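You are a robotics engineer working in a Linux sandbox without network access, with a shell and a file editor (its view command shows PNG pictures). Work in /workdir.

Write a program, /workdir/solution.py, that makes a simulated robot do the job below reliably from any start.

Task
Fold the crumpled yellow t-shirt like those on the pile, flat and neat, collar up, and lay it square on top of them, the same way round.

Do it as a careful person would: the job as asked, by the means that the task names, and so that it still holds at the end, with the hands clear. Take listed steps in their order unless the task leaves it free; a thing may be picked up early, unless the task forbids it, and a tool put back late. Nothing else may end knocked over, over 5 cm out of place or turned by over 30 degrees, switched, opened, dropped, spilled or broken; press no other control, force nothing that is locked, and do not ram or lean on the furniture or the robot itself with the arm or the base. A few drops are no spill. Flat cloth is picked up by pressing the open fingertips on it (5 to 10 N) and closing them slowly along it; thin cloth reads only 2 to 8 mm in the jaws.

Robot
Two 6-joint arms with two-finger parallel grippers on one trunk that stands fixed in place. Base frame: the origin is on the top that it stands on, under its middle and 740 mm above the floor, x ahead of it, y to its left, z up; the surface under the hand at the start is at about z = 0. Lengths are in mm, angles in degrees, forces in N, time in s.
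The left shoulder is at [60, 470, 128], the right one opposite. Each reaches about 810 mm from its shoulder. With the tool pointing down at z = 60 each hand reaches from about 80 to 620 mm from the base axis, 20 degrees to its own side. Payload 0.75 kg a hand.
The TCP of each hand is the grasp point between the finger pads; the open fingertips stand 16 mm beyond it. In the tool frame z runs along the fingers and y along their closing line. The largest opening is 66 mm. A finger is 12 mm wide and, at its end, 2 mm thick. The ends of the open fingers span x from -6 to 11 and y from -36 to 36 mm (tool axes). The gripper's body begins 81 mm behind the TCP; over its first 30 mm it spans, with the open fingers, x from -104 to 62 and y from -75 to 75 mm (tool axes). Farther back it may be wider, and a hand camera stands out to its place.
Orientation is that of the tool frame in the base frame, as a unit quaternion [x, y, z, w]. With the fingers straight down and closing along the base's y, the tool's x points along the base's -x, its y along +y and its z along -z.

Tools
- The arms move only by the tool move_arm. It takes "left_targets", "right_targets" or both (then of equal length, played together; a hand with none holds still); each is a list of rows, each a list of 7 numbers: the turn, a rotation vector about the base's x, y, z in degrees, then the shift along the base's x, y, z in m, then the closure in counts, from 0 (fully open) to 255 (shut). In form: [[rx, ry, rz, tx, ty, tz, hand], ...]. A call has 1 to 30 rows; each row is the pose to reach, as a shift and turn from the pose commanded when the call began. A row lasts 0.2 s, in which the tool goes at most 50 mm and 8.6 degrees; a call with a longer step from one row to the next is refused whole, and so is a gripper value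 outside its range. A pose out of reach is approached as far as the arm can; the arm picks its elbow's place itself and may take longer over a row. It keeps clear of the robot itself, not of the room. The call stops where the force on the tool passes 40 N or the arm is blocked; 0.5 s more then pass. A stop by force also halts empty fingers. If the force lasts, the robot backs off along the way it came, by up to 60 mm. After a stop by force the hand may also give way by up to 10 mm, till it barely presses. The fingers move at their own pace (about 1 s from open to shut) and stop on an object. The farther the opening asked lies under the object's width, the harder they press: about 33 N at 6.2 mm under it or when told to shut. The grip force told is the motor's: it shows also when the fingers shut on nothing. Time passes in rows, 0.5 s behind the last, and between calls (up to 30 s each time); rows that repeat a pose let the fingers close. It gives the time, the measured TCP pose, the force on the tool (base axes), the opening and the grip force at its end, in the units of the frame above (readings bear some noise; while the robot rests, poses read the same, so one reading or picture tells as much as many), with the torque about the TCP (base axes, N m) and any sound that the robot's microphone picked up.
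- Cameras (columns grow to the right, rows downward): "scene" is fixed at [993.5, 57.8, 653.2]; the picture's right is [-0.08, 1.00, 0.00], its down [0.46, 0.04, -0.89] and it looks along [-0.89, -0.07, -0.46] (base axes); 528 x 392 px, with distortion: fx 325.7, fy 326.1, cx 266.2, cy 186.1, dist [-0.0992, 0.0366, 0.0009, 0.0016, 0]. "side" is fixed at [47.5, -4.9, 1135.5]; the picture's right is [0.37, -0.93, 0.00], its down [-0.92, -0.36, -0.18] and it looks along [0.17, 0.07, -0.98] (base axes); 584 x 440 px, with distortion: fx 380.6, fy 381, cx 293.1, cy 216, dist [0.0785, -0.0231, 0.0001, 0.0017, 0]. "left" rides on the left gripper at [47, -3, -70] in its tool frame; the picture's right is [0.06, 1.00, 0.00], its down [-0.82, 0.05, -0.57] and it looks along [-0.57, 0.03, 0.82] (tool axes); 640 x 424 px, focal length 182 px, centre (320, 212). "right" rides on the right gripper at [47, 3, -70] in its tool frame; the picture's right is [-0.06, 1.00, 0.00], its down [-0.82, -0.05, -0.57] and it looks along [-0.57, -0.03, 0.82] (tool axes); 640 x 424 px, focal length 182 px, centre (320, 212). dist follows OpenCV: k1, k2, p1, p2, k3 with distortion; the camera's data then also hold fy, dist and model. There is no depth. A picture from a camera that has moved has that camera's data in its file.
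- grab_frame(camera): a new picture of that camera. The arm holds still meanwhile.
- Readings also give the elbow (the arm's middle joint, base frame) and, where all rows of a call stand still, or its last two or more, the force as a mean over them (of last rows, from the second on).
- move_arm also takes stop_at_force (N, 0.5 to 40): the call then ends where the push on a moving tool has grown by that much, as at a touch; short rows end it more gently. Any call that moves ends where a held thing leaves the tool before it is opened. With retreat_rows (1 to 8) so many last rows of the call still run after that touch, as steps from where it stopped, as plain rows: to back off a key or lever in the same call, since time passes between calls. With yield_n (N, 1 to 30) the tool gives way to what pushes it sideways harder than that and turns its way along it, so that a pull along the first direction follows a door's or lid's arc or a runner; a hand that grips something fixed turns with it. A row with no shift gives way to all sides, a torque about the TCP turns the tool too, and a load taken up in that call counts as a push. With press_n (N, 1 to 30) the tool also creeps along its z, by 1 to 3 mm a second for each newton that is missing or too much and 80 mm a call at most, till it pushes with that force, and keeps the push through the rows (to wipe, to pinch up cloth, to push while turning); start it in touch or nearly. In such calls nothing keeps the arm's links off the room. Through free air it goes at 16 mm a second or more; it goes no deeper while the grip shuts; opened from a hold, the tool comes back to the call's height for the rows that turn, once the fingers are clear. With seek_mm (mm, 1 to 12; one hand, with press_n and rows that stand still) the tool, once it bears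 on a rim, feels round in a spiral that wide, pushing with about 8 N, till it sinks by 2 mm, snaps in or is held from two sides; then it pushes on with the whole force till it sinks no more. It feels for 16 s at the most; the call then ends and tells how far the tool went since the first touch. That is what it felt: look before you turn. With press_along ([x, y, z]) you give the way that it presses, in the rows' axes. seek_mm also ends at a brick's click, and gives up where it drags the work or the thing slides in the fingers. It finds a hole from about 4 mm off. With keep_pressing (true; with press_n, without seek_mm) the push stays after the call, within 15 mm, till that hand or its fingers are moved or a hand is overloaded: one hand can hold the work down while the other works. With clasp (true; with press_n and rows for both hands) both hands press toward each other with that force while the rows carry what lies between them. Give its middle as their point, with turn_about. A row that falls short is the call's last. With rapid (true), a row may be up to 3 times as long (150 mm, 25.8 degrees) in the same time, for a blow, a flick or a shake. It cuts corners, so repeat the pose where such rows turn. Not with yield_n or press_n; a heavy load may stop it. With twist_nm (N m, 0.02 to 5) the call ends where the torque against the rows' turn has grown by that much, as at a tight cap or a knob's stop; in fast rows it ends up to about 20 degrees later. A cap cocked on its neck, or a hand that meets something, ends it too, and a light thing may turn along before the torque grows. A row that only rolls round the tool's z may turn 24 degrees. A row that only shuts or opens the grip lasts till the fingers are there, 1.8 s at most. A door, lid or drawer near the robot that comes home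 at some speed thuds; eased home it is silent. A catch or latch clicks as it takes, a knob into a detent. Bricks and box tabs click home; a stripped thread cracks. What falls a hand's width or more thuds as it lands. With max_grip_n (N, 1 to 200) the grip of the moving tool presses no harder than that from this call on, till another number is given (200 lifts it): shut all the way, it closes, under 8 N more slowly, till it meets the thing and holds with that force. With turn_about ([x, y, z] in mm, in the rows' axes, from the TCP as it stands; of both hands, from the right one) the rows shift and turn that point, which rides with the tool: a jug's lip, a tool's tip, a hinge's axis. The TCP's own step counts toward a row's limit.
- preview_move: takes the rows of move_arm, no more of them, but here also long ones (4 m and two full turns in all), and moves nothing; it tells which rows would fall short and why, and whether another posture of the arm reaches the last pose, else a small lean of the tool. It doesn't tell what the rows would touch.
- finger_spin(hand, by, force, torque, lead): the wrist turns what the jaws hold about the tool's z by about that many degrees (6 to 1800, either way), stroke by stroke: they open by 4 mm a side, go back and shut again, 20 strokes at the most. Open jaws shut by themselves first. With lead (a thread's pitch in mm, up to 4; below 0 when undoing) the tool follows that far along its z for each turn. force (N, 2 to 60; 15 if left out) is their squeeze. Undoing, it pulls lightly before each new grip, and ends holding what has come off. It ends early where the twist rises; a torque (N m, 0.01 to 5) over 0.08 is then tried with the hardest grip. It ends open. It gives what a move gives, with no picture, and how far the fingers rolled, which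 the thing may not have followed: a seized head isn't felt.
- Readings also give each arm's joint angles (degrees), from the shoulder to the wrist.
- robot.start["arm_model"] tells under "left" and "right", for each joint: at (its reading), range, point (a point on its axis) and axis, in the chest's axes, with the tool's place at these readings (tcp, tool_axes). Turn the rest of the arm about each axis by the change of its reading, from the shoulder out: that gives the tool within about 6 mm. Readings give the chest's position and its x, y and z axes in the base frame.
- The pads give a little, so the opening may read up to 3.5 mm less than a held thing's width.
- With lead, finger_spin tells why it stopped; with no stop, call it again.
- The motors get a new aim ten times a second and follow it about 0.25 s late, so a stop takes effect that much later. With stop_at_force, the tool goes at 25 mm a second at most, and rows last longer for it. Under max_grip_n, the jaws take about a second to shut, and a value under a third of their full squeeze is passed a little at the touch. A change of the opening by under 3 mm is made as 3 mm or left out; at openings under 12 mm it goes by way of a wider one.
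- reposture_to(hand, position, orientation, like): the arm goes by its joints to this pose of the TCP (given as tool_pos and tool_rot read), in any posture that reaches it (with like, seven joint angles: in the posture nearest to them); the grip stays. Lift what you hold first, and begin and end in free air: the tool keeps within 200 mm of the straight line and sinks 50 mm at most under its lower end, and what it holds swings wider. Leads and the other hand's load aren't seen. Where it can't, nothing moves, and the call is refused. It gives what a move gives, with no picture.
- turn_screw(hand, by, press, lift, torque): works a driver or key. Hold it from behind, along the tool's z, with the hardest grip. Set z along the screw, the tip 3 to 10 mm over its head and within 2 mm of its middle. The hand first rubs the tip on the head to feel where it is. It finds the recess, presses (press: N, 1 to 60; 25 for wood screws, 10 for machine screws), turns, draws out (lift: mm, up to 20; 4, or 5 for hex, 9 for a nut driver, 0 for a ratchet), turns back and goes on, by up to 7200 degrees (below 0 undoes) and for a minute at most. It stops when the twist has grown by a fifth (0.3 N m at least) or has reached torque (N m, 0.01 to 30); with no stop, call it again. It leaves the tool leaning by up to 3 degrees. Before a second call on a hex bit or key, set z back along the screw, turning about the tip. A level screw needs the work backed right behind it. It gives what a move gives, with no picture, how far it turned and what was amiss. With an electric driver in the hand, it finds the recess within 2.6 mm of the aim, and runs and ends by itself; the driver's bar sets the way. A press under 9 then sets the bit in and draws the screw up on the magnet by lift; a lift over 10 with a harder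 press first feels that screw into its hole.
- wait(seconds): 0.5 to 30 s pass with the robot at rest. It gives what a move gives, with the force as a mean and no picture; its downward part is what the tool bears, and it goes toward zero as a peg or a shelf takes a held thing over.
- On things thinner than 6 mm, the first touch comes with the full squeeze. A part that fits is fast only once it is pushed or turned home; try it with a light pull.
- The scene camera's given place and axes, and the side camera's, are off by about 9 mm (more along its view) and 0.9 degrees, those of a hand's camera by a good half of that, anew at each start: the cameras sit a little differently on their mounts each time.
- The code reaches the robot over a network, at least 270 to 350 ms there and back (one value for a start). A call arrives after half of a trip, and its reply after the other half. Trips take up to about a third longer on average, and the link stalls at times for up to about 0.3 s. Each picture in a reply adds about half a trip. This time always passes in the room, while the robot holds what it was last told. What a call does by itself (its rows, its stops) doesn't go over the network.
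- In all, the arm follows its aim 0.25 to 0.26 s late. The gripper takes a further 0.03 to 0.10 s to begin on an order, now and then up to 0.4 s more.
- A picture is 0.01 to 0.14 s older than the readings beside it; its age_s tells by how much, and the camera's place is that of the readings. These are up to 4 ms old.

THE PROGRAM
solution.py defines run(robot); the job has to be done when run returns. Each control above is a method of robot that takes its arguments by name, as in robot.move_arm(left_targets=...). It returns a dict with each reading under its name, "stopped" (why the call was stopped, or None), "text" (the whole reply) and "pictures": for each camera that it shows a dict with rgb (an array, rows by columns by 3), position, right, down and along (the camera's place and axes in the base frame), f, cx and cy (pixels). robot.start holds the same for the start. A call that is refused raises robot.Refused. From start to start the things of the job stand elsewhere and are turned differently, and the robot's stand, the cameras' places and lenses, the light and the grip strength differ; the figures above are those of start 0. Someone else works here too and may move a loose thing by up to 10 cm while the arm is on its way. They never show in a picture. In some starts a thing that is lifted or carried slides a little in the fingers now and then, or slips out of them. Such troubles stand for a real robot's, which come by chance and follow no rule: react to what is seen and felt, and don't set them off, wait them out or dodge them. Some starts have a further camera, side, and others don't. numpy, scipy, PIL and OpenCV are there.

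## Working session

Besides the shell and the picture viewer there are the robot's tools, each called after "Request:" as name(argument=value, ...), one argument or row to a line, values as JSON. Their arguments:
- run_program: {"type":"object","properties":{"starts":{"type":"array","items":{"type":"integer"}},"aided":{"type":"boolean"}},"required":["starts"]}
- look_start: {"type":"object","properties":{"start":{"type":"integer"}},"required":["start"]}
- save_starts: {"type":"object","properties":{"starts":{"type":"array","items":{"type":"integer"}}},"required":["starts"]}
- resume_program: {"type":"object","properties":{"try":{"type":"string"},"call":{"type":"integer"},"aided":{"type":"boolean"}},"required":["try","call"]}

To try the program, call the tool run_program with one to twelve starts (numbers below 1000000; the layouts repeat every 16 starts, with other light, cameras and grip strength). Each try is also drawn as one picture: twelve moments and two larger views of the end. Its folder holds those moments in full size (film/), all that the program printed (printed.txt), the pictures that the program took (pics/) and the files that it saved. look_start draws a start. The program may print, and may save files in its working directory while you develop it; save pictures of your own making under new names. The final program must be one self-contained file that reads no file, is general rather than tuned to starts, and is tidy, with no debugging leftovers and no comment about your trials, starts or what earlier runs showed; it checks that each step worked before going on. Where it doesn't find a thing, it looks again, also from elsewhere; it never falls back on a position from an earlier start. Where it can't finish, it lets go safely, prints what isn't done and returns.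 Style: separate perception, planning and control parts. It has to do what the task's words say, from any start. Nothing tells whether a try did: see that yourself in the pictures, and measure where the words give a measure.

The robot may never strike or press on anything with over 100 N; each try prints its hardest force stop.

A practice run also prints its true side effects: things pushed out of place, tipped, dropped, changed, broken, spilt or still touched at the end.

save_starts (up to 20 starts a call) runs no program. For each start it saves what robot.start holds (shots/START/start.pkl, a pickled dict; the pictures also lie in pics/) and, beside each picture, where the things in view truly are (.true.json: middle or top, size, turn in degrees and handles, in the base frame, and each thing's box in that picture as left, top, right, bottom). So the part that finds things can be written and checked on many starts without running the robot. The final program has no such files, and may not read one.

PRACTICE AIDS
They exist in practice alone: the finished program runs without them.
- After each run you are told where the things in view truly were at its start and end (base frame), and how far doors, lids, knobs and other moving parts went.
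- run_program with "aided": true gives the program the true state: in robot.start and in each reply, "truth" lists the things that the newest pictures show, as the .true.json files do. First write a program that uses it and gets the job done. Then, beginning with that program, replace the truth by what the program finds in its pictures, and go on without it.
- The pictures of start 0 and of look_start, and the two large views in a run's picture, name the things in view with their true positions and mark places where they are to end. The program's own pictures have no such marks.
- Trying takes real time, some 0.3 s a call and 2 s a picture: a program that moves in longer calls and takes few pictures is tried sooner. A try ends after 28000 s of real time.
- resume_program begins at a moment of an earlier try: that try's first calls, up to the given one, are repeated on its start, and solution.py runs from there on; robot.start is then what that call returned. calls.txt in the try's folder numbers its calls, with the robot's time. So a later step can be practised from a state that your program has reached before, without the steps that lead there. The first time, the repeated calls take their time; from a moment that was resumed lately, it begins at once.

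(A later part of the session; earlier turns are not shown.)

View /workdir/view/a.png

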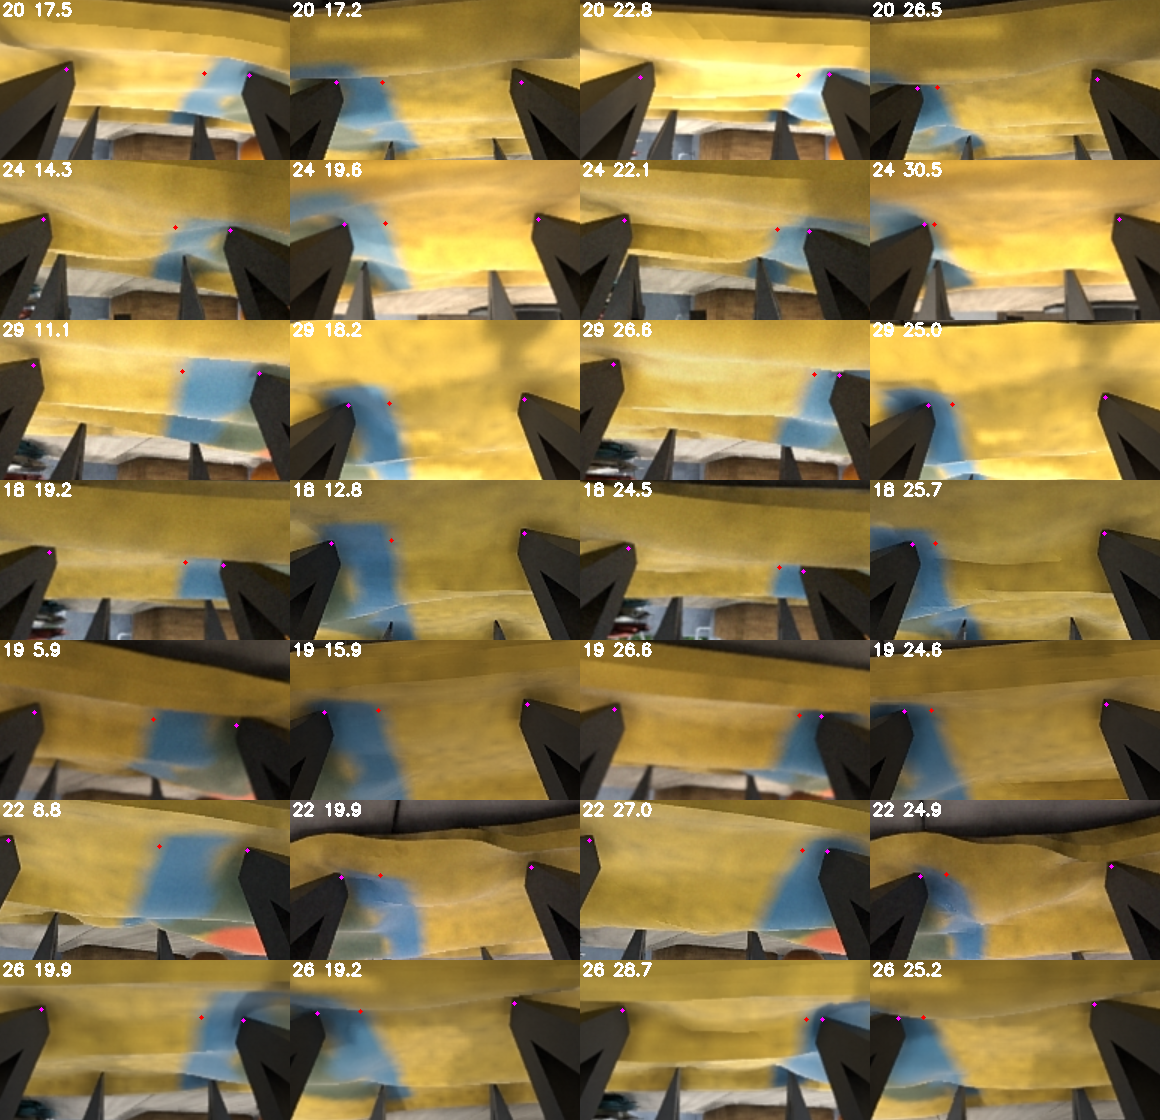

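```bash
cd /workdir; wc -l src/*.py; cat src/a_head.py src/b_see.py
```

```text
   64 src/a_head.py
  180 src/b_see.py
  262 src/c_shape.py
  124 src/d_arm.py
  212 src/e_plan.py
  174 src/f_ctl.py
  197 src/g_job.py
 1213 total
"""Folds the crumpled yellow t-shirt and lays it on the pile of folded ones.

The shirt is hung from a corner, opened out between the two hands and draped flat by its hem. Its
sides are tucked under, and the strip is lifted at its middle and laid, doubled, on the pile.
Every stage is checked in a picture, and a shirt that comes out badly is spread and folded anew.

Lengths are in mm and angles in degrees, in the robot's base frame.
"""

from collections import namedtuple
from contextlib import suppress
from functools import partial
from itertools import permutations, zip_longest

import cv2
import numpy as np
from scipy import ndimage
from scipy.optimize import least_squares
from scipy.spatial.distance import cdist
from scipy.spatial.transform import Rotation

LEFT, RIGHT = "left", "right"
HANDS = (LEFT, RIGHT)
SIDE = {LEFT: 1, RIGHT: -1}


class Setback(Exception):
    """A step did not go as planned."""


def unit(degrees):
    return np.array([np.cos(np.radians(degrees)), np.sin(np.radians(degrees))])


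def heading(vector):
    return float(np.degrees(np.arctan2(vector[1], vector[0])))


def wrap(degrees, period=360):
    return (degrees + period / 2) % period - period / 2


def length(vectors):
    return np.linalg.norm(vectors, axis=-1)


class Frame:
    """A place on the table: v runs along the heading axis, u to the left of it."""

    def __init__(self, origin, axis):
        self.origin, self.axis = np.asarray(origin, float), axis
        self.basis = np.array([unit(axis + 90), unit(axis)])

    def at(self, u, v):
        return self.origin + np.stack(np.broadcast_arrays(u, v), axis=-1) @ self.basis

    def local(self, points):
        return (points - self.origin) @ self.basis.T

    def side(self, hand):
        """Sign of u on a hand's side."""
        return np.sign(self.basis[0, 1]) * SIDE[hand]


# ======================================================================================
# Perception: the table as seen from above
# ======================================================================================

CELL = 2.0
GRID_ORIGIN, GRID_SHAPE = np.array([-100.0, -620.0]), (380, 650)
GRID = GRID_ORIGIN + CELL * np.stack(np.indices(GRID_SHAPE), axis=-1)
BASE_PLATES, PLATE_RADIUS = np.array([[60.0, 470], [60.0, -470]]), 103.0


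def disc(radius):
    cells = int(round(radius / CELL))
    return (np.hypot(*np.ogrid[-cells:cells + 1, -cells:cells + 1]) <= cells + 0.3).astype(np.uint8)


def grown(mask, radius):
    return cv2.dilate(mask.astype(np.uint8), disc(radius)) > 0


def shrunk(mask, radius):
    return cv2.erode(mask.astype(np.uint8), disc(radius)) > 0


def area(mask):
    return mask.sum() * CELL ** 2


def distances(mask):
    """How far each cell is from a mask."""
    return CELL * ndimage.distance_transform_edt(~mask)


def largest(mask):
    labels, _ = ndimage.label(mask)
    return labels == 1 + np.argmax(np.bincount(labels.ravel(), minlength=2)[1:])


def filled(points):
    """Mask of the cells inside the convex hull of some points."""
    mask = np.zeros(GRID_SHAPE, np.uint8)
    if len(points):
        cells = np.round((np.asarray(points) - GRID_ORIGIN) / CELL).astype(np.int32)
        cv2.fillConvexPoly(mask, cv2.convexHull(cells[:, ::-1].copy()), 1)
    return mask > 0


def sample(image, points):
    """Values of a top view at points of the table."""
    cells = (np.asarray(points)[..., :2] - GRID_ORIGIN) / CELL
    return ndimage.map_coordinates(image, np.moveaxis(cells, -1, 0), output=float, order=1, mode="nearest")


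def outline(mask):
    """Evenly spaced points round a mask."""
    contours, _ = cv2.findContours(mask.astype(np.uint8), cv2.RETR_EXTERNAL, cv2.CHAIN_APPROX_NONE)
    points = GRID_ORIGIN + CELL * max(contours, key=len)[:, 0, ::-1]
    points = ndimage.gaussian_filter1d(points, 1.0, axis=0, mode="wrap")
    closed = np.r_[points, points[:1]]
    along = np.r_[0, np.cumsum(length(np.diff(closed, axis=0)))]
    return np.transpose([np.interp(np.arange(0, along[-1], CELL), along, column) for column in closed.T])


class Photo:
    """A picture, with a correction (turn, shift) of its camera's stated mounting."""

    def __init__(self, picture):
        self.data = picture
        self.correction = np.zeros(6)

    def position(self):
        return np.asarray(self.data["position"]) + self.correction[3:]

    def project(self, points, correction):
        data = self.data
        axes = Rotation.from_rotvec(correction[:3], degrees=True).apply([data["right"], data["down"], data["along"]])
        seen = (points - np.asarray(data["position"]) - correction[3:]) @ axes.T
        x, y = np.moveaxis(seen[..., :2] / np.maximum(seen[..., 2:], 1.0), -1, 0)
        k1, k2, p1, p2, k3 = data.get("dist", np.zeros(5))
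        r2 = np.minimum(x * x + y * y, 1.5)
        gain = 1 + r2 * (k1 + r2 * (k2 + r2 * k3))
        x, y = x * gain + 2 * p1 * x * y + p2 * (r2 + 2 * x * x), y * gain + p1 * (r2 + 2 * y * y) + 2 * p2 * x * y
        return np.stack([data["cx"] + data["f"] * x, data["cy"] + data.get("fy", data["f"]) * y], axis=-1)

    def laid_out(self, height):
        """The picture laid out on a level plane; black where the camera does not look."""
        pixels = self.project(np.dstack([GRID, np.full(GRID_SHAPE, height)]), self.correction).astype(np.float32)
        return cv2.remap(self.data["rgb"], pixels[..., 0], pixels[..., 1], cv2.INTER_LINEAR).astype(np.float32)

    def calibrate(self):
        """Corrects a fixed camera's mounting until the arms' octagonal base plates appear where they are."""
        marks = np.array([[*centre + (50, -50 * np.sign(centre[1])), 4.0] for centre in BASE_PLATES])
        for reach, step in ((40, 2.0), (5, 0.5)):
            brightness = self.laid_out(4.0).mean(axis=2)
            shifts = [plate_shift(brightness, centre, reach, step) for centre in BASE_PLATES]
            found = [index for index, shift in enumerate(shifts) if shift is not None]
            if not found:
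                return
            pixels = self.project(np.array([marks[index] + (*shifts[index], 0) for index in found]), self.correction)
            self.correction = least_squares(
                lambda trial: np.r_[3 * (self.project(marks[found], trial) - pixels).ravel(),
                                    trial / (0.55, 0.55, 0.55, 5, 5, 9)], self.correction).x


def plate_shift(brightness, centre, reach, step):
    """How far from its place a dark base plate appears, or None if too little of it shows."""
    sides = np.array([unit(-np.sign(centre[1]) * angle) for angle in (0, 45, 90, 135)])
    normals = np.repeat(sides, 12, axis=0)
    offsets = np.tile(np.linspace(-33, 33, 12), len(sides))[:, None]
    edge = centre + PLATE_RADIUS * normals + offsets * (normals[:, ::-1] * (1, -1))
    span = np.arange(-reach, reach + step, step)
    shifts = np.stack(np.meshgrid(span, span), axis=-1).reshape(-1, 1, 2)
    outer, inner = (sample(brightness, edge + shifts + gap * normals) for gap in (2.5, -2.5))
    contrast = np.clip((outer - inner) / (outer + inner + 1), -0.1, 0.6) * (inner > 12)
    best = np.argmax(contrast.sum(axis=1))
    clear_sides = (contrast[best].reshape(len(sides), -1) > 0.1).sum(axis=1) >= 4
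    return shifts[best, 0] if clear_sides.sum() >= 2 else None


class TopView:
    """Colours of a photo laid out at a height, measured against the table's so that the light does not matter."""

    TABLE_MIDDLE = filled([(180, -140), (610, -140), (610, 520), (180, 520)])

    def __init__(self, photo, height):
        self.rgb = photo.laid_out(height)
        self.seen = shrunk(self.rgb.sum(axis=2) > 0, 4)
        logs = np.log(cv2.GaussianBlur(self.rgb, (0, 0), 0.7) + 4)
        features = np.dstack([logs[..., 0] - logs[..., 1], logs[..., 2] - logs[..., 1], logs[..., 1]])
        table = features[self.seen & self.TABLE_MIDDLE]
        if not len(table):
            raise Setback("the table is not in view")
        table = table[(table[:, 1] > np.percentile(table[:, 1], 75) - 0.3)
                      & (table[:, 2] > np.percentile(table[:, 2], 75) - 0.6)]
        red, blue, self.light = np.moveaxis(features - np.median(table, axis=0), -1, 0)
        seed = self.seen & (blue < -0.5) & (red < -0.26 * blue) & (red > -0.15)
        self.yellow = self.seen & grown(shrunk(seed, 2), 6) & (blue < -0.33) & (red < 0.06 - 0.3 * blue)
        self.wood = self.seen & (np.abs(red) < 0.08) & (np.abs(blue) < 0.13)
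        self.red = self.seen & (red > 0.3) & (red > -0.7 * blue)
        self.blue = self.seen & (red < -0.22) & (blue > 0.05) & (self.light > -0.5)
        self.green = self.seen & (red < -0.08) & (blue < 0.02) & (self.light < -0.25)
        self.dark = self.seen & (self.light < -0.4) & (blue > 0.0) & (red < 0.1) & ~self.blue

    def fabric(self, colour):
        """The plain fabric of the largest shirt of a colour."""
        return getattr(self, colour) & largest(grown(shrunk(getattr(self, colour), 2), 12))

    def garment(self, colour):
        """That shirt with its print."""
        fabric = self.fabric(colour)
        cool = shrunk(self.blue | self.green, 2) & filled(GRID[fabric])
        printed = grown(cool | shrunk(self.red, 2) & grown(cool, 50), 10) & shrunk(filled(GRID[fabric]), 2)
        return largest(ndimage.binary_fill_holes(shrunk(grown(fabric | printed, 2), 2)))


class Room:
    """What the hands must keep off: the wall behind the table and the things that stand on the table."""

    WALL_HEIGHT, THING_HEIGHT = 240.0, 100.0

    def __init__(self, view=None):
        self.obstacles = []
        if view is None:
            return
        x = GRID[..., 0]
        table = filled(GRID[largest(shrunk(view.wood & (view.light > -0.7), 6))])
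        shades = np.median(view.light[:, table.any(axis=0)], axis=1)
        wall = x[np.argmin(np.gradient(shades) * (x[:, 0] > x[table].max() - 50)), 0]
        things = table & ~view.wood & ~view.dark & ~grown(view.garment("yellow"), 14) & ~grown(view.garment("red"), 30)
        things = grown(shrunk(things & (x > PLATE_RADIUS + BASE_PLATES[0, 0]), 16), 16)
        self.obstacles = [(distances(mask), height)
                          for mask, height in ((x > wall, self.WALL_HEIGHT), (things, self.THING_HEIGHT)) if mask.any()]

    def distance(self, points):
        """How far points are from the nearest obstacle."""
        nearest = np.full(points.shape[:-1], np.inf)
        for aside, height in self.obstacles:
            nearest = np.minimum(nearest, np.hypot(sample(aside, points), np.maximum(points[..., 2] - height, 0)))
        return nearest
```

```bash
cd /workdir; cat src/c_shape.py src/d_arm.py
```

```text
# ======================================================================================
# Perception: shirts
# ======================================================================================

# The shirt's pattern: u runs across from its middle line, v along from its hem.
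HALF_WIDTH, SHIRT_LENGTH, COLLAR_PEAK = 156.0, 424.0, 50.0


def neckline(u):
    """How far the pattern's top edge lies beyond the collar's two peaks."""
    return np.where(np.abs(u) < COLLAR_PEAK, 12 * ((u / COLLAR_PEAK) ** 2 - 1), -0.55 * (np.abs(u) - COLLAR_PEAK))


class Spot:
    """A place on the cloth's edge, the heading into the cloth, and the share of a disc round it that is cloth."""

    def __init__(self, place, inward, share=0.5):
        self.place, self.inward, self.share = np.asarray(place, float), inward, share

    def inset(self, depth):
        return self.place + depth * unit(self.inward)


class Shirt:
    """A shirt's shape in a top view."""

    CORNER_RADIUS = 32

    def __init__(self, view, colour):
        self.view, self.mask = view, view.garment(colour)
        if area(self.mask) < 8000:
            raise Setback(f"the {colour} shirt is not in view")
        self.points, self.border = GRID[self.mask], outline(self.mask)

    def corner_at(self, place):
        near = self.points[length(self.points - place) < self.CORNER_RADIUS]
        return Spot(place, heading(near.mean(axis=0) - place), len(near) / disc(self.CORNER_RADIUS).sum())

    def corners(self):
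        """The tips of the outline."""
        kernel = disc(self.CORNER_RADIUS).astype(np.float32)
        share = sample(cv2.filter2D(self.mask.astype(np.float32), -1, kernel / kernel.sum()), self.border)
        tips = (share == ndimage.minimum_filter1d(share, 31, mode="wrap")) & (share < max(0.42, share.min() + 0.02))
        return [self.corner_at(place) for place in self.border[tips]]

    def corners_off_collar(self):
        """The tips without the collar's peaks, between which the outline dips as the neckline does."""
        corners, outside = self.corners(), distances(self.mask)
        peaks = [first for first, second in permutations(corners, 2)
                 if abs(length(first.place - second.place) - 2 * COLLAR_PEAK) < 14
                 and 4 < sample(outside, [(first.place + second.place) / 2])[0] < 16]
        return [corner for corner in corners if corner not in peaks]

    def cut(self, frame, axis, where):
        local = frame.local(self.points)
        line = local[np.abs(local[:, 1 - axis] - where) <= 4, axis]
        if len(line) < 6:
            raise Setback("the shirt is not where it was laid")
        return np.percentile(line, [0.5, 99.5]) + (-1, 1)

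    def sides(self, frame, v):
        """Least and greatest u of the cloth at a v."""
        return self.cut(frame, 0, v)

    def ends(self, frame, u):
        """Least and greatest v of the cloth at a u."""
        return self.cut(frame, 1, u)

    def squared(self, frame, first, last):
        """The frame set along the middle of the cloth's sides over a stretch of v, and on its near end."""
        places = np.linspace(first, last, 12)
        for _ in range(2):
            slope, offset = np.polyfit(places, [self.sides(frame, v).mean() for v in places], 1)
            frame = Frame(frame.at(offset, 0), frame.axis + np.degrees(np.arctan(slope)))
        return Frame(frame.at(0, np.median([self.ends(frame, u)[0] for u in range(-45, 46, 15)])), frame.axis)

    def collar_heading(self):
        """Heading from the print's blue band past its green mountain to the collar; None if they do not show."""
        band = largest(shrunk(self.view.blue & self.mask, 2))
        if area(band) < 300:
            return None
        points, mountain = GRID[band], self.view.green & self.mask & grown(band, 40)
        across = np.linalg.eigh(np.cov(points.T))[1][:, 0]
        ahead = GRID[mountain if mountain.any() else self.mask].mean(axis=0) - points.mean(axis=0)
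        return heading(across * np.sign(across @ ahead))

    def shows_print(self):
        return area(shrunk((self.view.red | self.view.blue | self.view.green) & shrunk(self.mask, 6), 2)) > 600

    def neck(self, frame, side=0):
        """Where the neckline fits the cloth's far end: midway between the collar's peaks, or the peak on one side."""
        border, places = frame.local(self.border), np.arange(-170.0, 171, 2)
        border = border[border[:, 1] > border[:, 1].max() - 110]
        far = np.array([border[np.abs(border[:, 0] - u) < 1.5, 1].max(initial=-999) for u in places])
        fits = []
        for middle in places[np.abs(places) < 50]:
            near = np.abs(places - middle - 54 * side) <= (44 if side else 72)
            u = places[near] - middle
            for slope in np.linspace(-0.3, 0.3, 21):
                rest = far[near] - neckline(u) - slope * (u - side * COLLAR_PEAK)
                level = np.median(rest)
                fits.append((np.minimum(np.abs(rest - level), 8).mean(), middle + side * COLLAR_PEAK, level))
        misfit, u, v = min(fits)
        if misfit > 3.4:
            raise Setback("the collar does not show at the shirt's far end")
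        return np.array([u, v])

    def is_hem(self, first, second):
        """Whether the edge between two points, the first on the left, is straight and has a row of stitches."""
        half = length(first - second) / 2
        frame = Frame((first + second) / 2, heading(first - second) - 90)
        across, depths = np.linspace(30 - half, half - 30, 40), np.arange(-30.0, 70)
        across = across[sample(grown(self.view.dark, 8).astype(np.float32), frame.at(across, 5)) < 0.5]
        cloth = sample(self.mask.astype(np.float32), frame.at(across[:, None], depths)) > 0.5
        if len(across) < 20 or cloth[:, 50:].mean() < 0.95 or cloth[:, :10].mean() > 0.05:
            return False
        edge = depths[np.argmax(cloth, axis=1)]
        smooth = np.polyval(np.polyfit(across, edge, 2), across)
        shades = sample(self.view.light, frame.at(across[:, None], smooth[:, None] + np.arange(4, 31)))
        shades = np.median(shades, axis=0)
        stitches = max(min(shades[:row - 2].max(), shades[row + 5:].max()) - shades[row] for row in range(5, 13))
        return np.percentile(np.abs(edge - smooth), 95) < 3.5 and stitches > 0.02

    def hem(self):
        """The two corners of the hem, or None."""
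        pairs = [(first, second) for first, second in permutations(self.corners(), 2)
                 if 278 < length(first.place - second.place) < 335 and self.is_hem(first.place, second.place)]
        return min(pairs, key=lambda pair: pair[0].share + pair[1].share, default=None)

    def far_corners(self, frame):
        local = frame.local(self.points)
        far = local[:, 1] > local[:, 1].max() - 110
        return [self.corner_at(self.points[far][np.argmax(local[far] @ (side, 1))]) for side in (-1, 1)]

    def rolled_hem(self, frame):
        """The far corners of a shirt draped from the frame's origin, if it ends straight and body-wide; or None."""
        if frame.local(self.points)[:, 1].max() < 265:
            return None
        sides = np.array([self.sides(frame, v) for v in (150, 200, 250)])
        if np.abs(np.ptp(sides, axis=1) - 2 * HALF_WIDTH + 12).max() > 36:
            return None
        ends = [self.ends(frame, sides.mean() + u)[1] for u in (-100, 0, 100)]
        return self.far_corners(frame) if min(ends) > 265 and np.ptp(ends) < 55 else None


class Packet:
    """A folded shirt on the pile: its frame lies in its middle and points to its collar."""

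    def __init__(self, shirt, top):
        self.shirt, self.top = shirt, top
        axis = shirt.collar_heading()
        if axis is None:
            raise Setback("the print does not show on top of the pile")
        frame = Frame(shirt.points.mean(axis=0), axis)
        reach = 0.3 * np.ptp(frame.local(shirt.points)[:, 1])
        frame = shirt.squared(frame, -reach, reach)
        low, high = np.percentile(frame.local(shirt.points), [0.2, 99.8], axis=0)
        self.frame, self.size = Frame(frame.at(*(low + high) / 2), frame.axis), high - low + CELL

    def covers(self, place, margin):
        return bool(np.all(np.abs(self.frame.local(place)) < self.size / 2 + margin))


def top_of_pile(overview, closeup, colour):
    """The packet of a colour, from a fixed camera that shows some of it and a hand's camera right above it.

    The hand's camera is turned, and the packet raised, until the fabric's edges agree in both pictures."""
    far, near = TopView(overview, 0.0), TopView(closeup, 0.0).fabric(colour)
    edge = far.fabric(colour)
    edge = GRID[grown(edge, 2) & ~shrunk(edge, 2) & shrunk(far.seen, 8)]
    if area(near) < 8000 or not len(edge):
        raise Setback(f"the {colour} shirt does not show on the pile")
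    outside = cv2.GaussianBlur(distances(near) - distances(~near), (0, 0), 1)
    eye, lens = overview.position(), closeup.position()

    def misfit(guess):
        points = eye + (np.c_[edge, np.zeros(len(edge))] - eye) * (1 - guess[3] / eye[2])
        rays = Rotation.from_rotvec(guess[:3], degrees=True).inv().apply(points - lens)
        return np.r_[sample(outside, lens - rays * lens[2] / rays[:, 2:]), guess[:3]]

    fit = least_squares(misfit, np.zeros(4), x_scale=(1, 1, 1, 10))
    fit = least_squares(misfit, fit.x, x_scale=(1, 1, 1, 10), loss="soft_l1", f_scale=2)
    if np.median(np.abs(fit.fun)) > 4:
        raise Setback(f"the two pictures of the {colour} shirt do not agree")
    closeup.correction[:3] = fit.x[:3]
    # The outline lies about half a folded shirt's thickness under the top.
    return Packet(Shirt(TopView(closeup, fit.x[3] + 4), colour), top=fit.x[3] + 14)


def open_fingertips(rgb):
    """Pixels of the left and the right fingertip in a hand's picture of the yellow shirt."""
    rgb = cv2.GaussianBlur(rgb.astype(np.float32), (0, 0), 1)
    most, least = rgb.max(axis=2), rgb.min(axis=2)
    middle = rgb.shape[1] // 2
    cloth = np.percentile(most[160:215, middle - 40:middle + 40], 75)
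    grey = (most < 0.5 * cloth) & (most - least < 0.12 * cloth)
    tips = []
    for side in (-1, 1):
        finger = np.zeros_like(grey)
        finger[140:240, middle + side * 70 - 45:middle + side * 70 + 45] = True
        finger = grown(largest(shrunk(finger & grey, 4)), 4)
        if finger.sum() < 300:
            return None
        finger &= most < np.percentile(most[finger], 75) + 0.1 * cloth
        rows, columns = np.nonzero(grown(largest(shrunk(finger, 2)), 2))
        foremost = np.argsort(rows + side * columns)[:12]
        tips.append((columns[foremost].mean(), rows[foremost].mean()))
    return np.array(tips)


def band_edge(rgb, side):
    """How far from midway between the open fingertips, towards one side of the picture, the print's blue band begins.

    None if it does not show."""
    tips = open_fingertips(rgb)
    if tips is None:
        return None
    across, places = np.diff(tips, axis=0)[0] / (OPEN + 2), np.arange(-30, 32, 0.5)
    found = []
    for ahead in range(-2, 15):
        pixels = tips.mean(axis=0) + side * places[:, None] * across + ahead * across[::-1] * (-1, 1)
        red, _, blue = (ndimage.map_coordinates(colour, pixels.T[::-1], output=float, order=1)
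                        for colour in np.moveaxis(rgb, -1, 0))
        hue = ndimage.gaussian_filter1d((blue - red) / (blue + red + 1), 1.5)
        yellow, bluest = np.median(hue[:30]), np.max(hue * (blue > 0.3 * red.max()) - (blue <= 0.3 * red.max()))
        edge = np.argmax(hue > (yellow + bluest) / 2)
        if edge > 6 and bluest > yellow + 0.25 and blue[edge:edge + 10].min() > 0.25 * red.max():
            found.append((ahead, places[edge]))
    return np.polyfit(*np.transpose(found[:8]), 1)[1] if len(found) >= 5 else None


class Eyes:
    """Takes the pictures. A fixed camera is calibrated by its first one."""

    def __init__(self, robot):
        self.robot = robot
        self.fixed = [name for name in ("side", "scene") if name in robot.start["pictures"]]
        self.corrections = {}

    def photo(self, name):
        photo = Photo(self.robot.grab_frame(camera=name)["pictures"][name])
        if name in self.corrections:
            photo.correction = self.corrections[name]
        elif name in self.fixed:
            photo.calibrate()
            self.corrections[name] = photo.correction
        return photo

    def search(self, colour, height):
        """The first photo that shows a shirt of a colour, and the shirt in it."""
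        for name in (*self.fixed, *HANDS):
            try:
                photo = self.photo(name)
                return photo, Shirt(TopView(photo, height), colour)
            except Setback:
                continue
        raise Setback(f"no camera shows the {colour} shirt")

    def shirt(self, height=4.0):
        return self.search("yellow", height)[1]


# ======================================================================================
# Planning: how the arms can stand
# ======================================================================================
# A hand's state is (x, y, z, yaw, lean x, lean y, opening): the place of its fingertips, the
# heading across which they close, and how far and which way they are swung out of the vertical.

PLACE, YAW, LEAN, OPENING = slice(0, 3), 3, slice(4, 6), 6
SHOULDER = {LEFT: np.array([60.0, 470, 128]), RIGHT: np.array([60.0, -470, 128])}
UPPER_ARM, FOREARM, WRIST_TO_TCP, WRIST_REACH = 306.0, 300.0, 200.0, 594.0
TIP, OPEN, POST_RADIUS = 16.0, 66.0, 18.0
# Balls (x, y, z, radius) that cover a gripper, in its tool frame.
HAND_BALLS = np.array([[0, 0, -12, 22], [0, 0, -55, 36], [0, 42, -100, 38], [0, -42, -100, 38],
                       [-68, 0, -95, 40], [30, 0, -95, 36], [0, 0, -150, 42], [0, 0, -200, 45.0]])
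BALL_RADII = np.r_[HAND_BALLS[:, 3], [38.0] * 6]
MARGIN = 20.0
LEAN_CHANGES = np.array([(x, y) for x in range(-90, 91, 5) for y in range(-90, 91, 5) if np.hypot(x, y) <= 90])


def bearing(hand, point):
    """Heading from a hand's shoulder to a point."""
    return heading(np.asarray(point)[:2] - SHOULDER[hand][:2])


def tip_offset(axes, opening):
    """From the TCP to the middle of the fingertips, at the height of their lowest edge."""
    offset = TIP * axes[..., 2] + 2.5 * axes[..., 0]
    offset[..., 2] -= 8.5 * np.abs(axes[..., 2, 0]) + opening / 2 * np.abs(axes[..., 2, 1])
    return offset


def attitude(axes, near):
    """Yaw, near a heading, and lean of a hand with these tool axes."""
    lean = heading([-axes[2, 2], length(axes[:2, 2])]) * unit(heading(axes[:, 2]))
    closing = Rotation.from_rotvec([-lean[1], lean[0], 0], degrees=True).apply(axes[:, 1])
    return near + wrap(heading(closing) - 90 - near), lean


def turned(hand, state, yaw=0.0, pitch=0.0, roll=0.0):
    """Yaw and lean of a hand that is turned from a state: about the vertical, about the level line across
    which it closes (the finger on its +y side goes up), and about its closing line (it tilts farther)."""
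    turn = Rotation.from_euler("ZXY", [state[YAW] + yaw, pitch, -roll], degrees=True)
    turn = turn * Rotation.from_euler("z", -state[YAW], degrees=True)
    return attitude((turn * Stances(hand, state).rotation[0]).as_matrix(), state[YAW])


class Stances:
    """Poses of one arm for a number of hand states."""

    def __init__(self, hand, states):
        self.states = states = np.atleast_2d(states)
        swing = Rotation.from_rotvec(np.c_[states[:, 5], -states[:, 4], np.zeros(len(states))], degrees=True)
        self.rotation = swing * Rotation.from_euler("ZY", np.c_[states[:, YAW], [180] * len(states)], degrees=True)
        axes = self.rotation.as_matrix()
        fingers = axes[..., 2]
        self.tcp = states[:, PLACE] - tip_offset(axes, states[:, OPENING])
        wrist = self.tcp - WRIST_TO_TCP * fingers - SHOULDER[hand]
        span, out = length(wrist), length(wrist[:, :2])
        stoop = np.arctan2(out, wrist[:, 2]) - np.arccos(
            np.clip((UPPER_ARM ** 2 + span ** 2 - FOREARM ** 2) / (2 * UPPER_ARM * span), -1, 1))
        ahead = wrist[:, :2] / out[:, None]
        elbow = UPPER_ARM * np.c_[ahead * np.sin(stoop)[:, None], np.cos(stoop)]
        forearm = (wrist - elbow) / FOREARM
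        under = np.c_[ahead * forearm[:, 2:], -(ahead * forearm[:, :2]).sum(1)]
        along, down, aside = ((fingers * axis).sum(1) for axis in (forearm, under, np.cross(forearm, under)))
        self.reachable = ((span <= WRIST_REACH) & (out > 90) & (stoop < np.radians(78))
                          & (along > np.cos(np.radians(118))) & (down + 0.5 * np.abs(aside) > 0.08))
        gripper = self.tcp[:, None] + np.einsum("nij,bj->nbi", axes, HAND_BALLS[:, :3])
        self.balls = np.concatenate([gripper, SHOULDER[hand] + np.linspace(elbow, wrist, 6, False, axis=1)], axis=1)

    def clear(self, room):
        """Which of them keep off the table and the room, and in front of the camera post."""
        from_post = np.hypot(np.maximum(self.balls[..., 0], 0), self.balls[..., 1])
        return (((from_post - BALL_RADII).min(1) > POST_RADIUS + MARGIN)
                & ((room.distance(self.balls) - BALL_RADII).min(1) > MARGIN)
                & ((self.balls[:, 1:, 2] - BALL_RADII[1:]).min(1) > 6))


def gaps(first, second):
    """Least gap between two arms, for each pairing of their sets of balls."""
    distances = cdist(first.reshape(-1, 3), second.reshape(-1, 3)).reshape(*first.shape[:2], *second.shape[:2])
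    return (distances - BALL_RADII[:, None, None] - BALL_RADII).min(axis=(1, 3))


def cheapest(offers, resting, room):
    """Of the offered {hand: (states, costs)}, the cheapest that the arms can take together."""
    balls = {hand: Stances(hand, state).balls for hand, state in resting.items()}
    costs, states = {hand: np.zeros(1) for hand in resting}, {}
    for hand, (offered, cost) in offers.items():
        stances = Stances(hand, offered)
        good = np.nonzero(stances.reachable & stances.clear(room))[0]
        if not len(good):
            raise Setback(f"the {hand} hand cannot reach {np.round(offered[0, PLACE])}")
        good = good[np.argsort(cost[good])]
        balls[hand], costs[hand], states[hand] = stances.balls[good], cost[good], offered[good]
    for count in (1, 40, 200):
        total = costs[LEFT][:count, None] + costs[RIGHT][:count]
        total[gaps(balls[LEFT][:count], balls[RIGHT][:count]) < MARGIN] = np.inf
        if np.isfinite(total.min()):
            best = dict(zip(HANDS, np.unravel_index(np.argmin(total), total.shape)))
            return {hand: states[hand][best[hand]] for hand in offers}
    raise Setback("the hands would get in each other's way")


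def leaning(wanted, before, resting, room):
    """The wanted states, leaned as far as reach and clearance demand."""
    offers = {}
    for hand, state in wanted.items():
        states = np.tile(state, (len(LEAN_CHANGES), 1))
        states[:, LEAN] += LEAN_CHANGES
        offers[hand] = states, length(LEAN_CHANGES) ** 2 + 3 * length(states[:, LEAN] - before[hand][LEAN])
    return cheapest(offers, resting, room)


def pinch_offers(hand, point, closing, opening, strictness, tilt):
    """States in which both fingertips touch down at a point, near a closing heading and a tilt, with their costs."""
    ahead = bearing(hand, point)
    yaws, tilts = (grid.ravel() for grid in np.meshgrid(closing - 90 + np.arange(0, 360, 5), np.arange(-28, 53, 4)))
    yaws = ahead + wrap(yaws - ahead)
    states = np.c_[np.tile(point, (len(yaws), 1)), yaws, tilts[:, None] * unit(yaws).T, [opening] * len(yaws)]
    costs = strictness * wrap(yaws + 90 - closing, 180) ** 2 + (tilts - tilt) ** 2 + 0.12 * (yaws - ahead) ** 2
    within = np.abs(yaws - ahead) <= 120
    return states[within], costs[within]
```

```bash
cd /workdir; cat src/e_plan.py
```

```text
# ======================================================================================
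# Planning: where to take the shirt and how to move it
# ======================================================================================

class Goal:
    """A waypoint of one hand's fingertips; what is left out stays as it is."""

    def __init__(self, place=(None,) * 3, yaw=None, lean=(None,) * 2, opening=None, rows=1):
        self.values = [*place, yaw, *lean, opening]
        self.rows = rows

    def after(self, state, trim):
        """The state at this waypoint; the trim is added to the place that it gives."""
        return np.array([old if new is None else new + extra
                         for old, new, extra in zip_longest(state, self.values, trim, fillvalue=0)], float)


# A pinch: how far inside the edge, how wide, how far under the surface it aims, the least thickness that
# it should catch, how much its direction matters, how much farther in it is tried the next time, and
# how far each hand is best tilted.
Pinch = namedtuple("Pinch", "inset opening depth least strictness creep tilts", defaults=[{LEFT: 0, RIGHT: 0}])
HEAP_PINCH = Pinch(inset=8, opening=30, depth=3, least=0.7, strictness=1.0, creep=10)
CORNER_PINCH = Pinch(inset=12, opening=34, depth=3, least=0.7, strictness=0.6, creep=10)
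PILE_PINCH = Pinch(inset=30, opening=30, depth=-8, least=0.7, strictness=0.3, creep=8)
HEM_PINCH = Pinch(inset=0, opening=34, depth=5, least=0.7, strictness=0.2, creep=6)
FOLD_PINCH = Pinch(inset=20, opening=44, depth=5, least=2.6, strictness=2.0, creep=0)
CREASE_PINCH = Pinch(inset=0, opening=66, depth=9, least=5.2, strictness=20.0, creep=0, tilts={LEFT: 44, RIGHT: 20})

# A drape: the hands end on the frame's origin, coming from so far along it, with so much cloth hanging.
Drape = namedtuple("Drape", "frame travel hang landing")
OPENING_DRAPE = Drape(Frame((495, 115), 180), travel=337, hang=338, landing=14)

PARK = {LEFT: (300, 540, 220), RIGHT: (300, -540, 220)}
TABLE_MIDDLE = np.array([320.0, 100])
STRETCH, TUCK_LEAN, FLARE, TAPER, ROLL_IN = 18.0, 25.0, 10.0, 3.0, 7.0
STRIP_THICKNESS = 4.5
BAND_TO_CREASE, FIRST_TOUCH, FLAP_HOLD, LEAST_SPAN, LIFT, TAUT = 30.0, 13.0, 53.0, 56.0, 15.0, 3.0
# Routes of the crease over the pile: way to go, height, and the hands' pitch and roll. The doubled strip
# hangs before the pile, comes down on it from the collar's end on, and has its ridge brushed down.
HANGING = [(255, 228, 45, 8)]
LANDING = [[(252, 195, 38, 8)], [(212, 180, 28, 8)], [(135, 117, 12, 4)], [(57, 54, 0, 0)], [(42, 42, 0, 0), (23, 20, 0, 0)]]
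PEELING = [(50, 64, 0, 0), (125, 145, 12, 4), (185, 228, 35, 8), *HANGING]
BRUSHING = [(10, 23, 0, 0), (-11, 26, 0, 0), (-11, 80, 0, 0)]


def flat_drape(pile):
    """The drape that lays the shirt out for folding: beside the pile, its collar away from the robot."""
    bed = Frame((106, np.clip(pile.shirt.points[:, 1].max() + HALF_WIDTH + 35, 20, 110)), 13)
    return Drape(bed, travel=432, hang=410, landing=8)


def lookout_path(place):
    """To where the right hand's camera looks down on a place."""
    return [Goal((place[0] + 15, place[1], 340), 0, (-15, 0), OPEN)]


def corners_to_hang_by(shirt, turn_over):
    """Sharp corners on the left come first; those on the right turn the shirt over."""
    if turn_over:
        return sorted(shirt.corners(), key=lambda corner: corner.place[1])
    return sorted(shirt.corners(), key=lambda corner: corner.share + 0.0012 * length(corner.place - SHOULDER[LEFT][:2]))


def corners_to_open_by(shirt, hold):
    """The corners far from where the shirt hung. That on the collar's side comes first, for it is the other sleeve."""
    collar = shirt.collar_heading()
    pull = np.zeros(2) if collar is None else 0.6 * unit(collar)
    corners = [corner for corner in shirt.corners() if length(corner.place - hold) > 400]
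    return sorted(corners, key=lambda corner: -length(corner.place - hold) - corner.place @ pull)


def corners_to_change_to(shirt, holds):
    """(hand, corner) for the corners that hung low; sharp ones far from the other hand's hold come first."""
    merits = {}
    for corner in shirt.corners_off_collar():
        depth = OPENING_DRAPE.frame.local(corner.place)[1]
        for hand, other in permutations(HANDS) if depth > 130 else ():
            merits[hand, corner] = length(corner.place - holds[other]) + 0.3 * depth - 500 * corner.share
    return sorted(merits, key=merits.get, reverse=True)


def hem_spots(hem):
    """Where each hand takes the hem."""
    left, right = sorted(hem, key=lambda corner: -corner.place[1])
    inward = heading(left.place - right.place) - 90
    inward += 180 * (unit(inward) @ (unit(left.inward) + unit(right.inward)) < 0)
    return {LEFT: Spot(left.inset(16), inward), RIGHT: Spot(right.inset(16), inward)}


def hanging_paths(start):
    """The left hand lets the shirt hang free, then lays it in a line across the table."""
    top = np.array([370, -10, 570])
    rise = [Goal(start + (0, 0, 20)), Goal((*(0.6 * start + 0.4 * top)[:2], 280), bearing(LEFT, start), (0, 0)),
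            Goal(top, bearing(LEFT, top))]
    return rise, [Goal((370, -15, 510)), Goal((350, 260, 280), -45), Goal((335, 480, 80)), Goal((330, 540, 25))]


def draping_paths(drape, states, span, yaws=None):
    """Both hands raise the cloth between them, then lower it while they move away from where it lands."""
    frame, top = drape.frame, drape.hang + 55
    left, right = states[LEFT][:2], states[RIGHT][:2]
    turn = wrap(frame.axis + 90 - heading(left - right), 180)
    halfway = Frame(((left + right) / 2 + frame.at(0, drape.travel)) / 2, frame.axis - turn / 2)
    rise, fall = {}, {}
    for hand in HANDS:
        u = frame.side(hand) * span / 2
        yaw = yaws[hand] if yaws else 0.8 * bearing(hand, frame.at(u, drape.travel / 2))
        rise[hand] = [Goal((*halfway.at(0.96 * u, 0), 0.68 * top), (yaw + states[hand][YAW]) / 2, (0, 0)),
                      Goal((*frame.at(u, drape.travel), top), yaw)]
        fall[hand] = [Goal((*frame.at(u, share * drape.travel), height))
                      for share, height in ((1, drape.hang + 15), (0.8, 0.9 * drape.hang), (0.12, 60), (0, drape.landing))]
    return rise, fall


def flat_frame(shirt, bed):
    """The frame of a shirt that lies flat: from the middle of its hem to that of its collar."""
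    frame = shirt.squared(bed, 30, 120)
    hem, neck = frame.at(shirt.sides(frame, 45).mean(), 0), bed.at(*shirt.neck(bed))
    if length(neck - hem) < SHIRT_LENGTH - 50 or abs(np.ptp(shirt.sides(frame, 100)) - 2 * HALF_WIDTH) > 35:
        raise Setback("the shirt does not lie flat")
    return Frame(hem, heading(neck - hem))


def fold_line(shirt, frame, side, half_width, first):
    """For tucking one side under: the spots that the hands take, where they end, and the way to the middle."""
    far, near = np.sort(side * shirt.sides(frame, 45))
    beyond = HALF_WIDTH if first else half_width + ROLL_IN - TAPER + 3
    half_width += ROLL_IN * first
    at_hem = side * ((near - HALF_WIDTH) + (far + beyond)) / 2 + side * (half_width - TAPER)
    at_shoulder = shirt.neck(frame, side)[0] + side * (half_width - COLLAR_PEAK)
    hem = frame.at(at_hem, shirt.ends(frame, at_hem)[0])
    shoulder = frame.at(at_shoulder, shirt.ends(frame, at_shoulder)[1])
    start = 0 if first else shirt.ends(frame, -50 * side)[0]
    if not first:
        at_shoulder = side * max(side * at_shoulder, np.min(side * shirt.sides(frame, 340)) + 2 * half_width + ROLL_IN)
    line = Frame(frame.at(at_hem, start), heading(frame.at(at_shoulder, SHIRT_LENGTH) - frame.at(at_hem, 0)))
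    reach = SHIRT_LENGTH + neckline(half_width) + STRETCH
    spots = {RIGHT: Spot(hem, line.axis), LEFT: Spot(shoulder, line.axis + 180)}
    ends = {RIGHT: line.at(0, FOLD_PINCH.inset), LEFT: line.at(0, reach - FOLD_PINCH.inset)}
    return spots, ends, -side * line.basis[0]


def tucking_paths(ends, inward, states):
    """The fold line is lifted until the flap hangs, then brought back low, so that the flap is left underneath."""
    lift, lay = {}, {}
    for hand, end in ends.items():
        lift[hand] = [Goal((*end + inset * inward, height)) for inset, height in ((25, 55), (100, 125), (185, 165))]
        lay[hand] = [Goal((*end + inset * inward, height), lean=states[hand][LEAN] + share * TUCK_LEAN * inward)
                     for inset, height, share in ((190, 118, 0), (135, 108, 0), (95, 44, 0.5), (36, 38, 1), (0, 8, 1))]
    return lift, lay


def strip_faults(shirt, frame, pile):
    """What is amiss with the shirt once both sides are tucked under."""
    neck = shirt.neck(frame)
    sides = np.array([shirt.sides(frame, v) for v in np.linspace(25, neck[1] - 50, 12)])
    return [fault for fault, found in (
        ("the strip is not as wide as it should be", abs(np.median(np.ptp(sides, axis=1)) + FLARE - pile.size[0]) > 22),
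        ("the strip's sides are not straight", np.abs(sides - np.median(sides, axis=0)).max() > 16),
        ("the collar is not in the strip's middle", abs(neck[0]) > 18)) if found]


def crease_spots(shirt, frame, pile):
    """Where the hands take the strip: far enough in to hold its flaps, and a pile's length from the collar."""
    v = shirt.neck(frame)[1] - pile.size[1] - 9
    sides = shirt.sides(frame, v)
    half = max(np.ptp(sides) / 2 - FLAP_HOLD, LEAST_SPAN / 2)
    return {hand: Spot(frame.at(sides.mean() + SIDE[hand] * half, v), frame.axis - 90 * SIDE[hand]) for hand in HANDS}


def carrying_paths(route, bed, top, grip, axis):
    """Paths of the strip's crease, taken in the grip's states from a strip along the axis, to the bed's origin.

    The hands keep their places and attitudes towards each other, but for pulling the crease taut."""
    held = Frame((grip[LEFT][:2] + grip[RIGHT][:2]) / 2, axis)
    paths = {}
    for hand, state in grip.items():
        u, v = held.local(state[:2]) + (TAUT * SIDE[hand], 0)
        paths[hand] = [Goal((*bed.at(u, v + to_go), top + state[2] - LIFT + height),
                            *turned(hand, state, wrap(bed.axis - axis), SIDE[hand] * pitch, roll))
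                       for to_go, height, pitch, roll in route]
    return paths


def better_bed(bed, shirt, pile):
    """The bed turned and shifted so that the shirt's collar end will come down on the pile's; None if it has."""
    aside = np.mean([shirt.sides(pile.frame, v) for v in (45, 55, 65)])
    beyond = np.median([shirt.ends(pile.frame, aside + u)[1] for u in range(-40, 41, 10)]) - pile.size[1] / 2
    if abs(aside) < 7 and abs(beyond) < 10:
        return None
    return Frame(bed.at(0, -np.clip(beyond, -15, 15)), bed.axis - np.clip(heading([pile.size[1] / 2 + 65, aside]), -9, 9))


def packet_faults(packet, pile):
    """What is amiss with the folded shirt on the pile."""
    shirt, frame = packet.shirt, packet.frame
    bounds = np.percentile(pile.frame.local(shirt.points), [0.2, 99.8], axis=0)
    return [fault for fault, found in (
        ("the shirt is not the pile's size", np.abs(packet.size - pile.size - 6).max() > 23),
        ("the shirt's edges are off the pile's", np.abs(np.abs(bounds) - pile.size / 2 - 3).max() > 22),
        ("the shirt lies askew", abs(wrap(frame.axis - pile.frame.axis)) > 8),
        ("the shirt is not square", area(shirt.mask) < 0.85 * np.prod(packet.size)),
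        ("the collar is not in the middle", abs(shirt.neck(frame)[0]) > 18)) if found]


def lowering_paths(places):
    """Whatever hangs from the hands is carried to the middle of the table and lowered there."""
    shift = TABLE_MIDDLE - np.mean(list(places.values()), axis=0)[:2]
    return {hand: [Goal((None, None, max(place[2], 420))), Goal((*place[:2] + shift, None)), Goal((None, None, 50))]
            for hand, place in places.items()}
```

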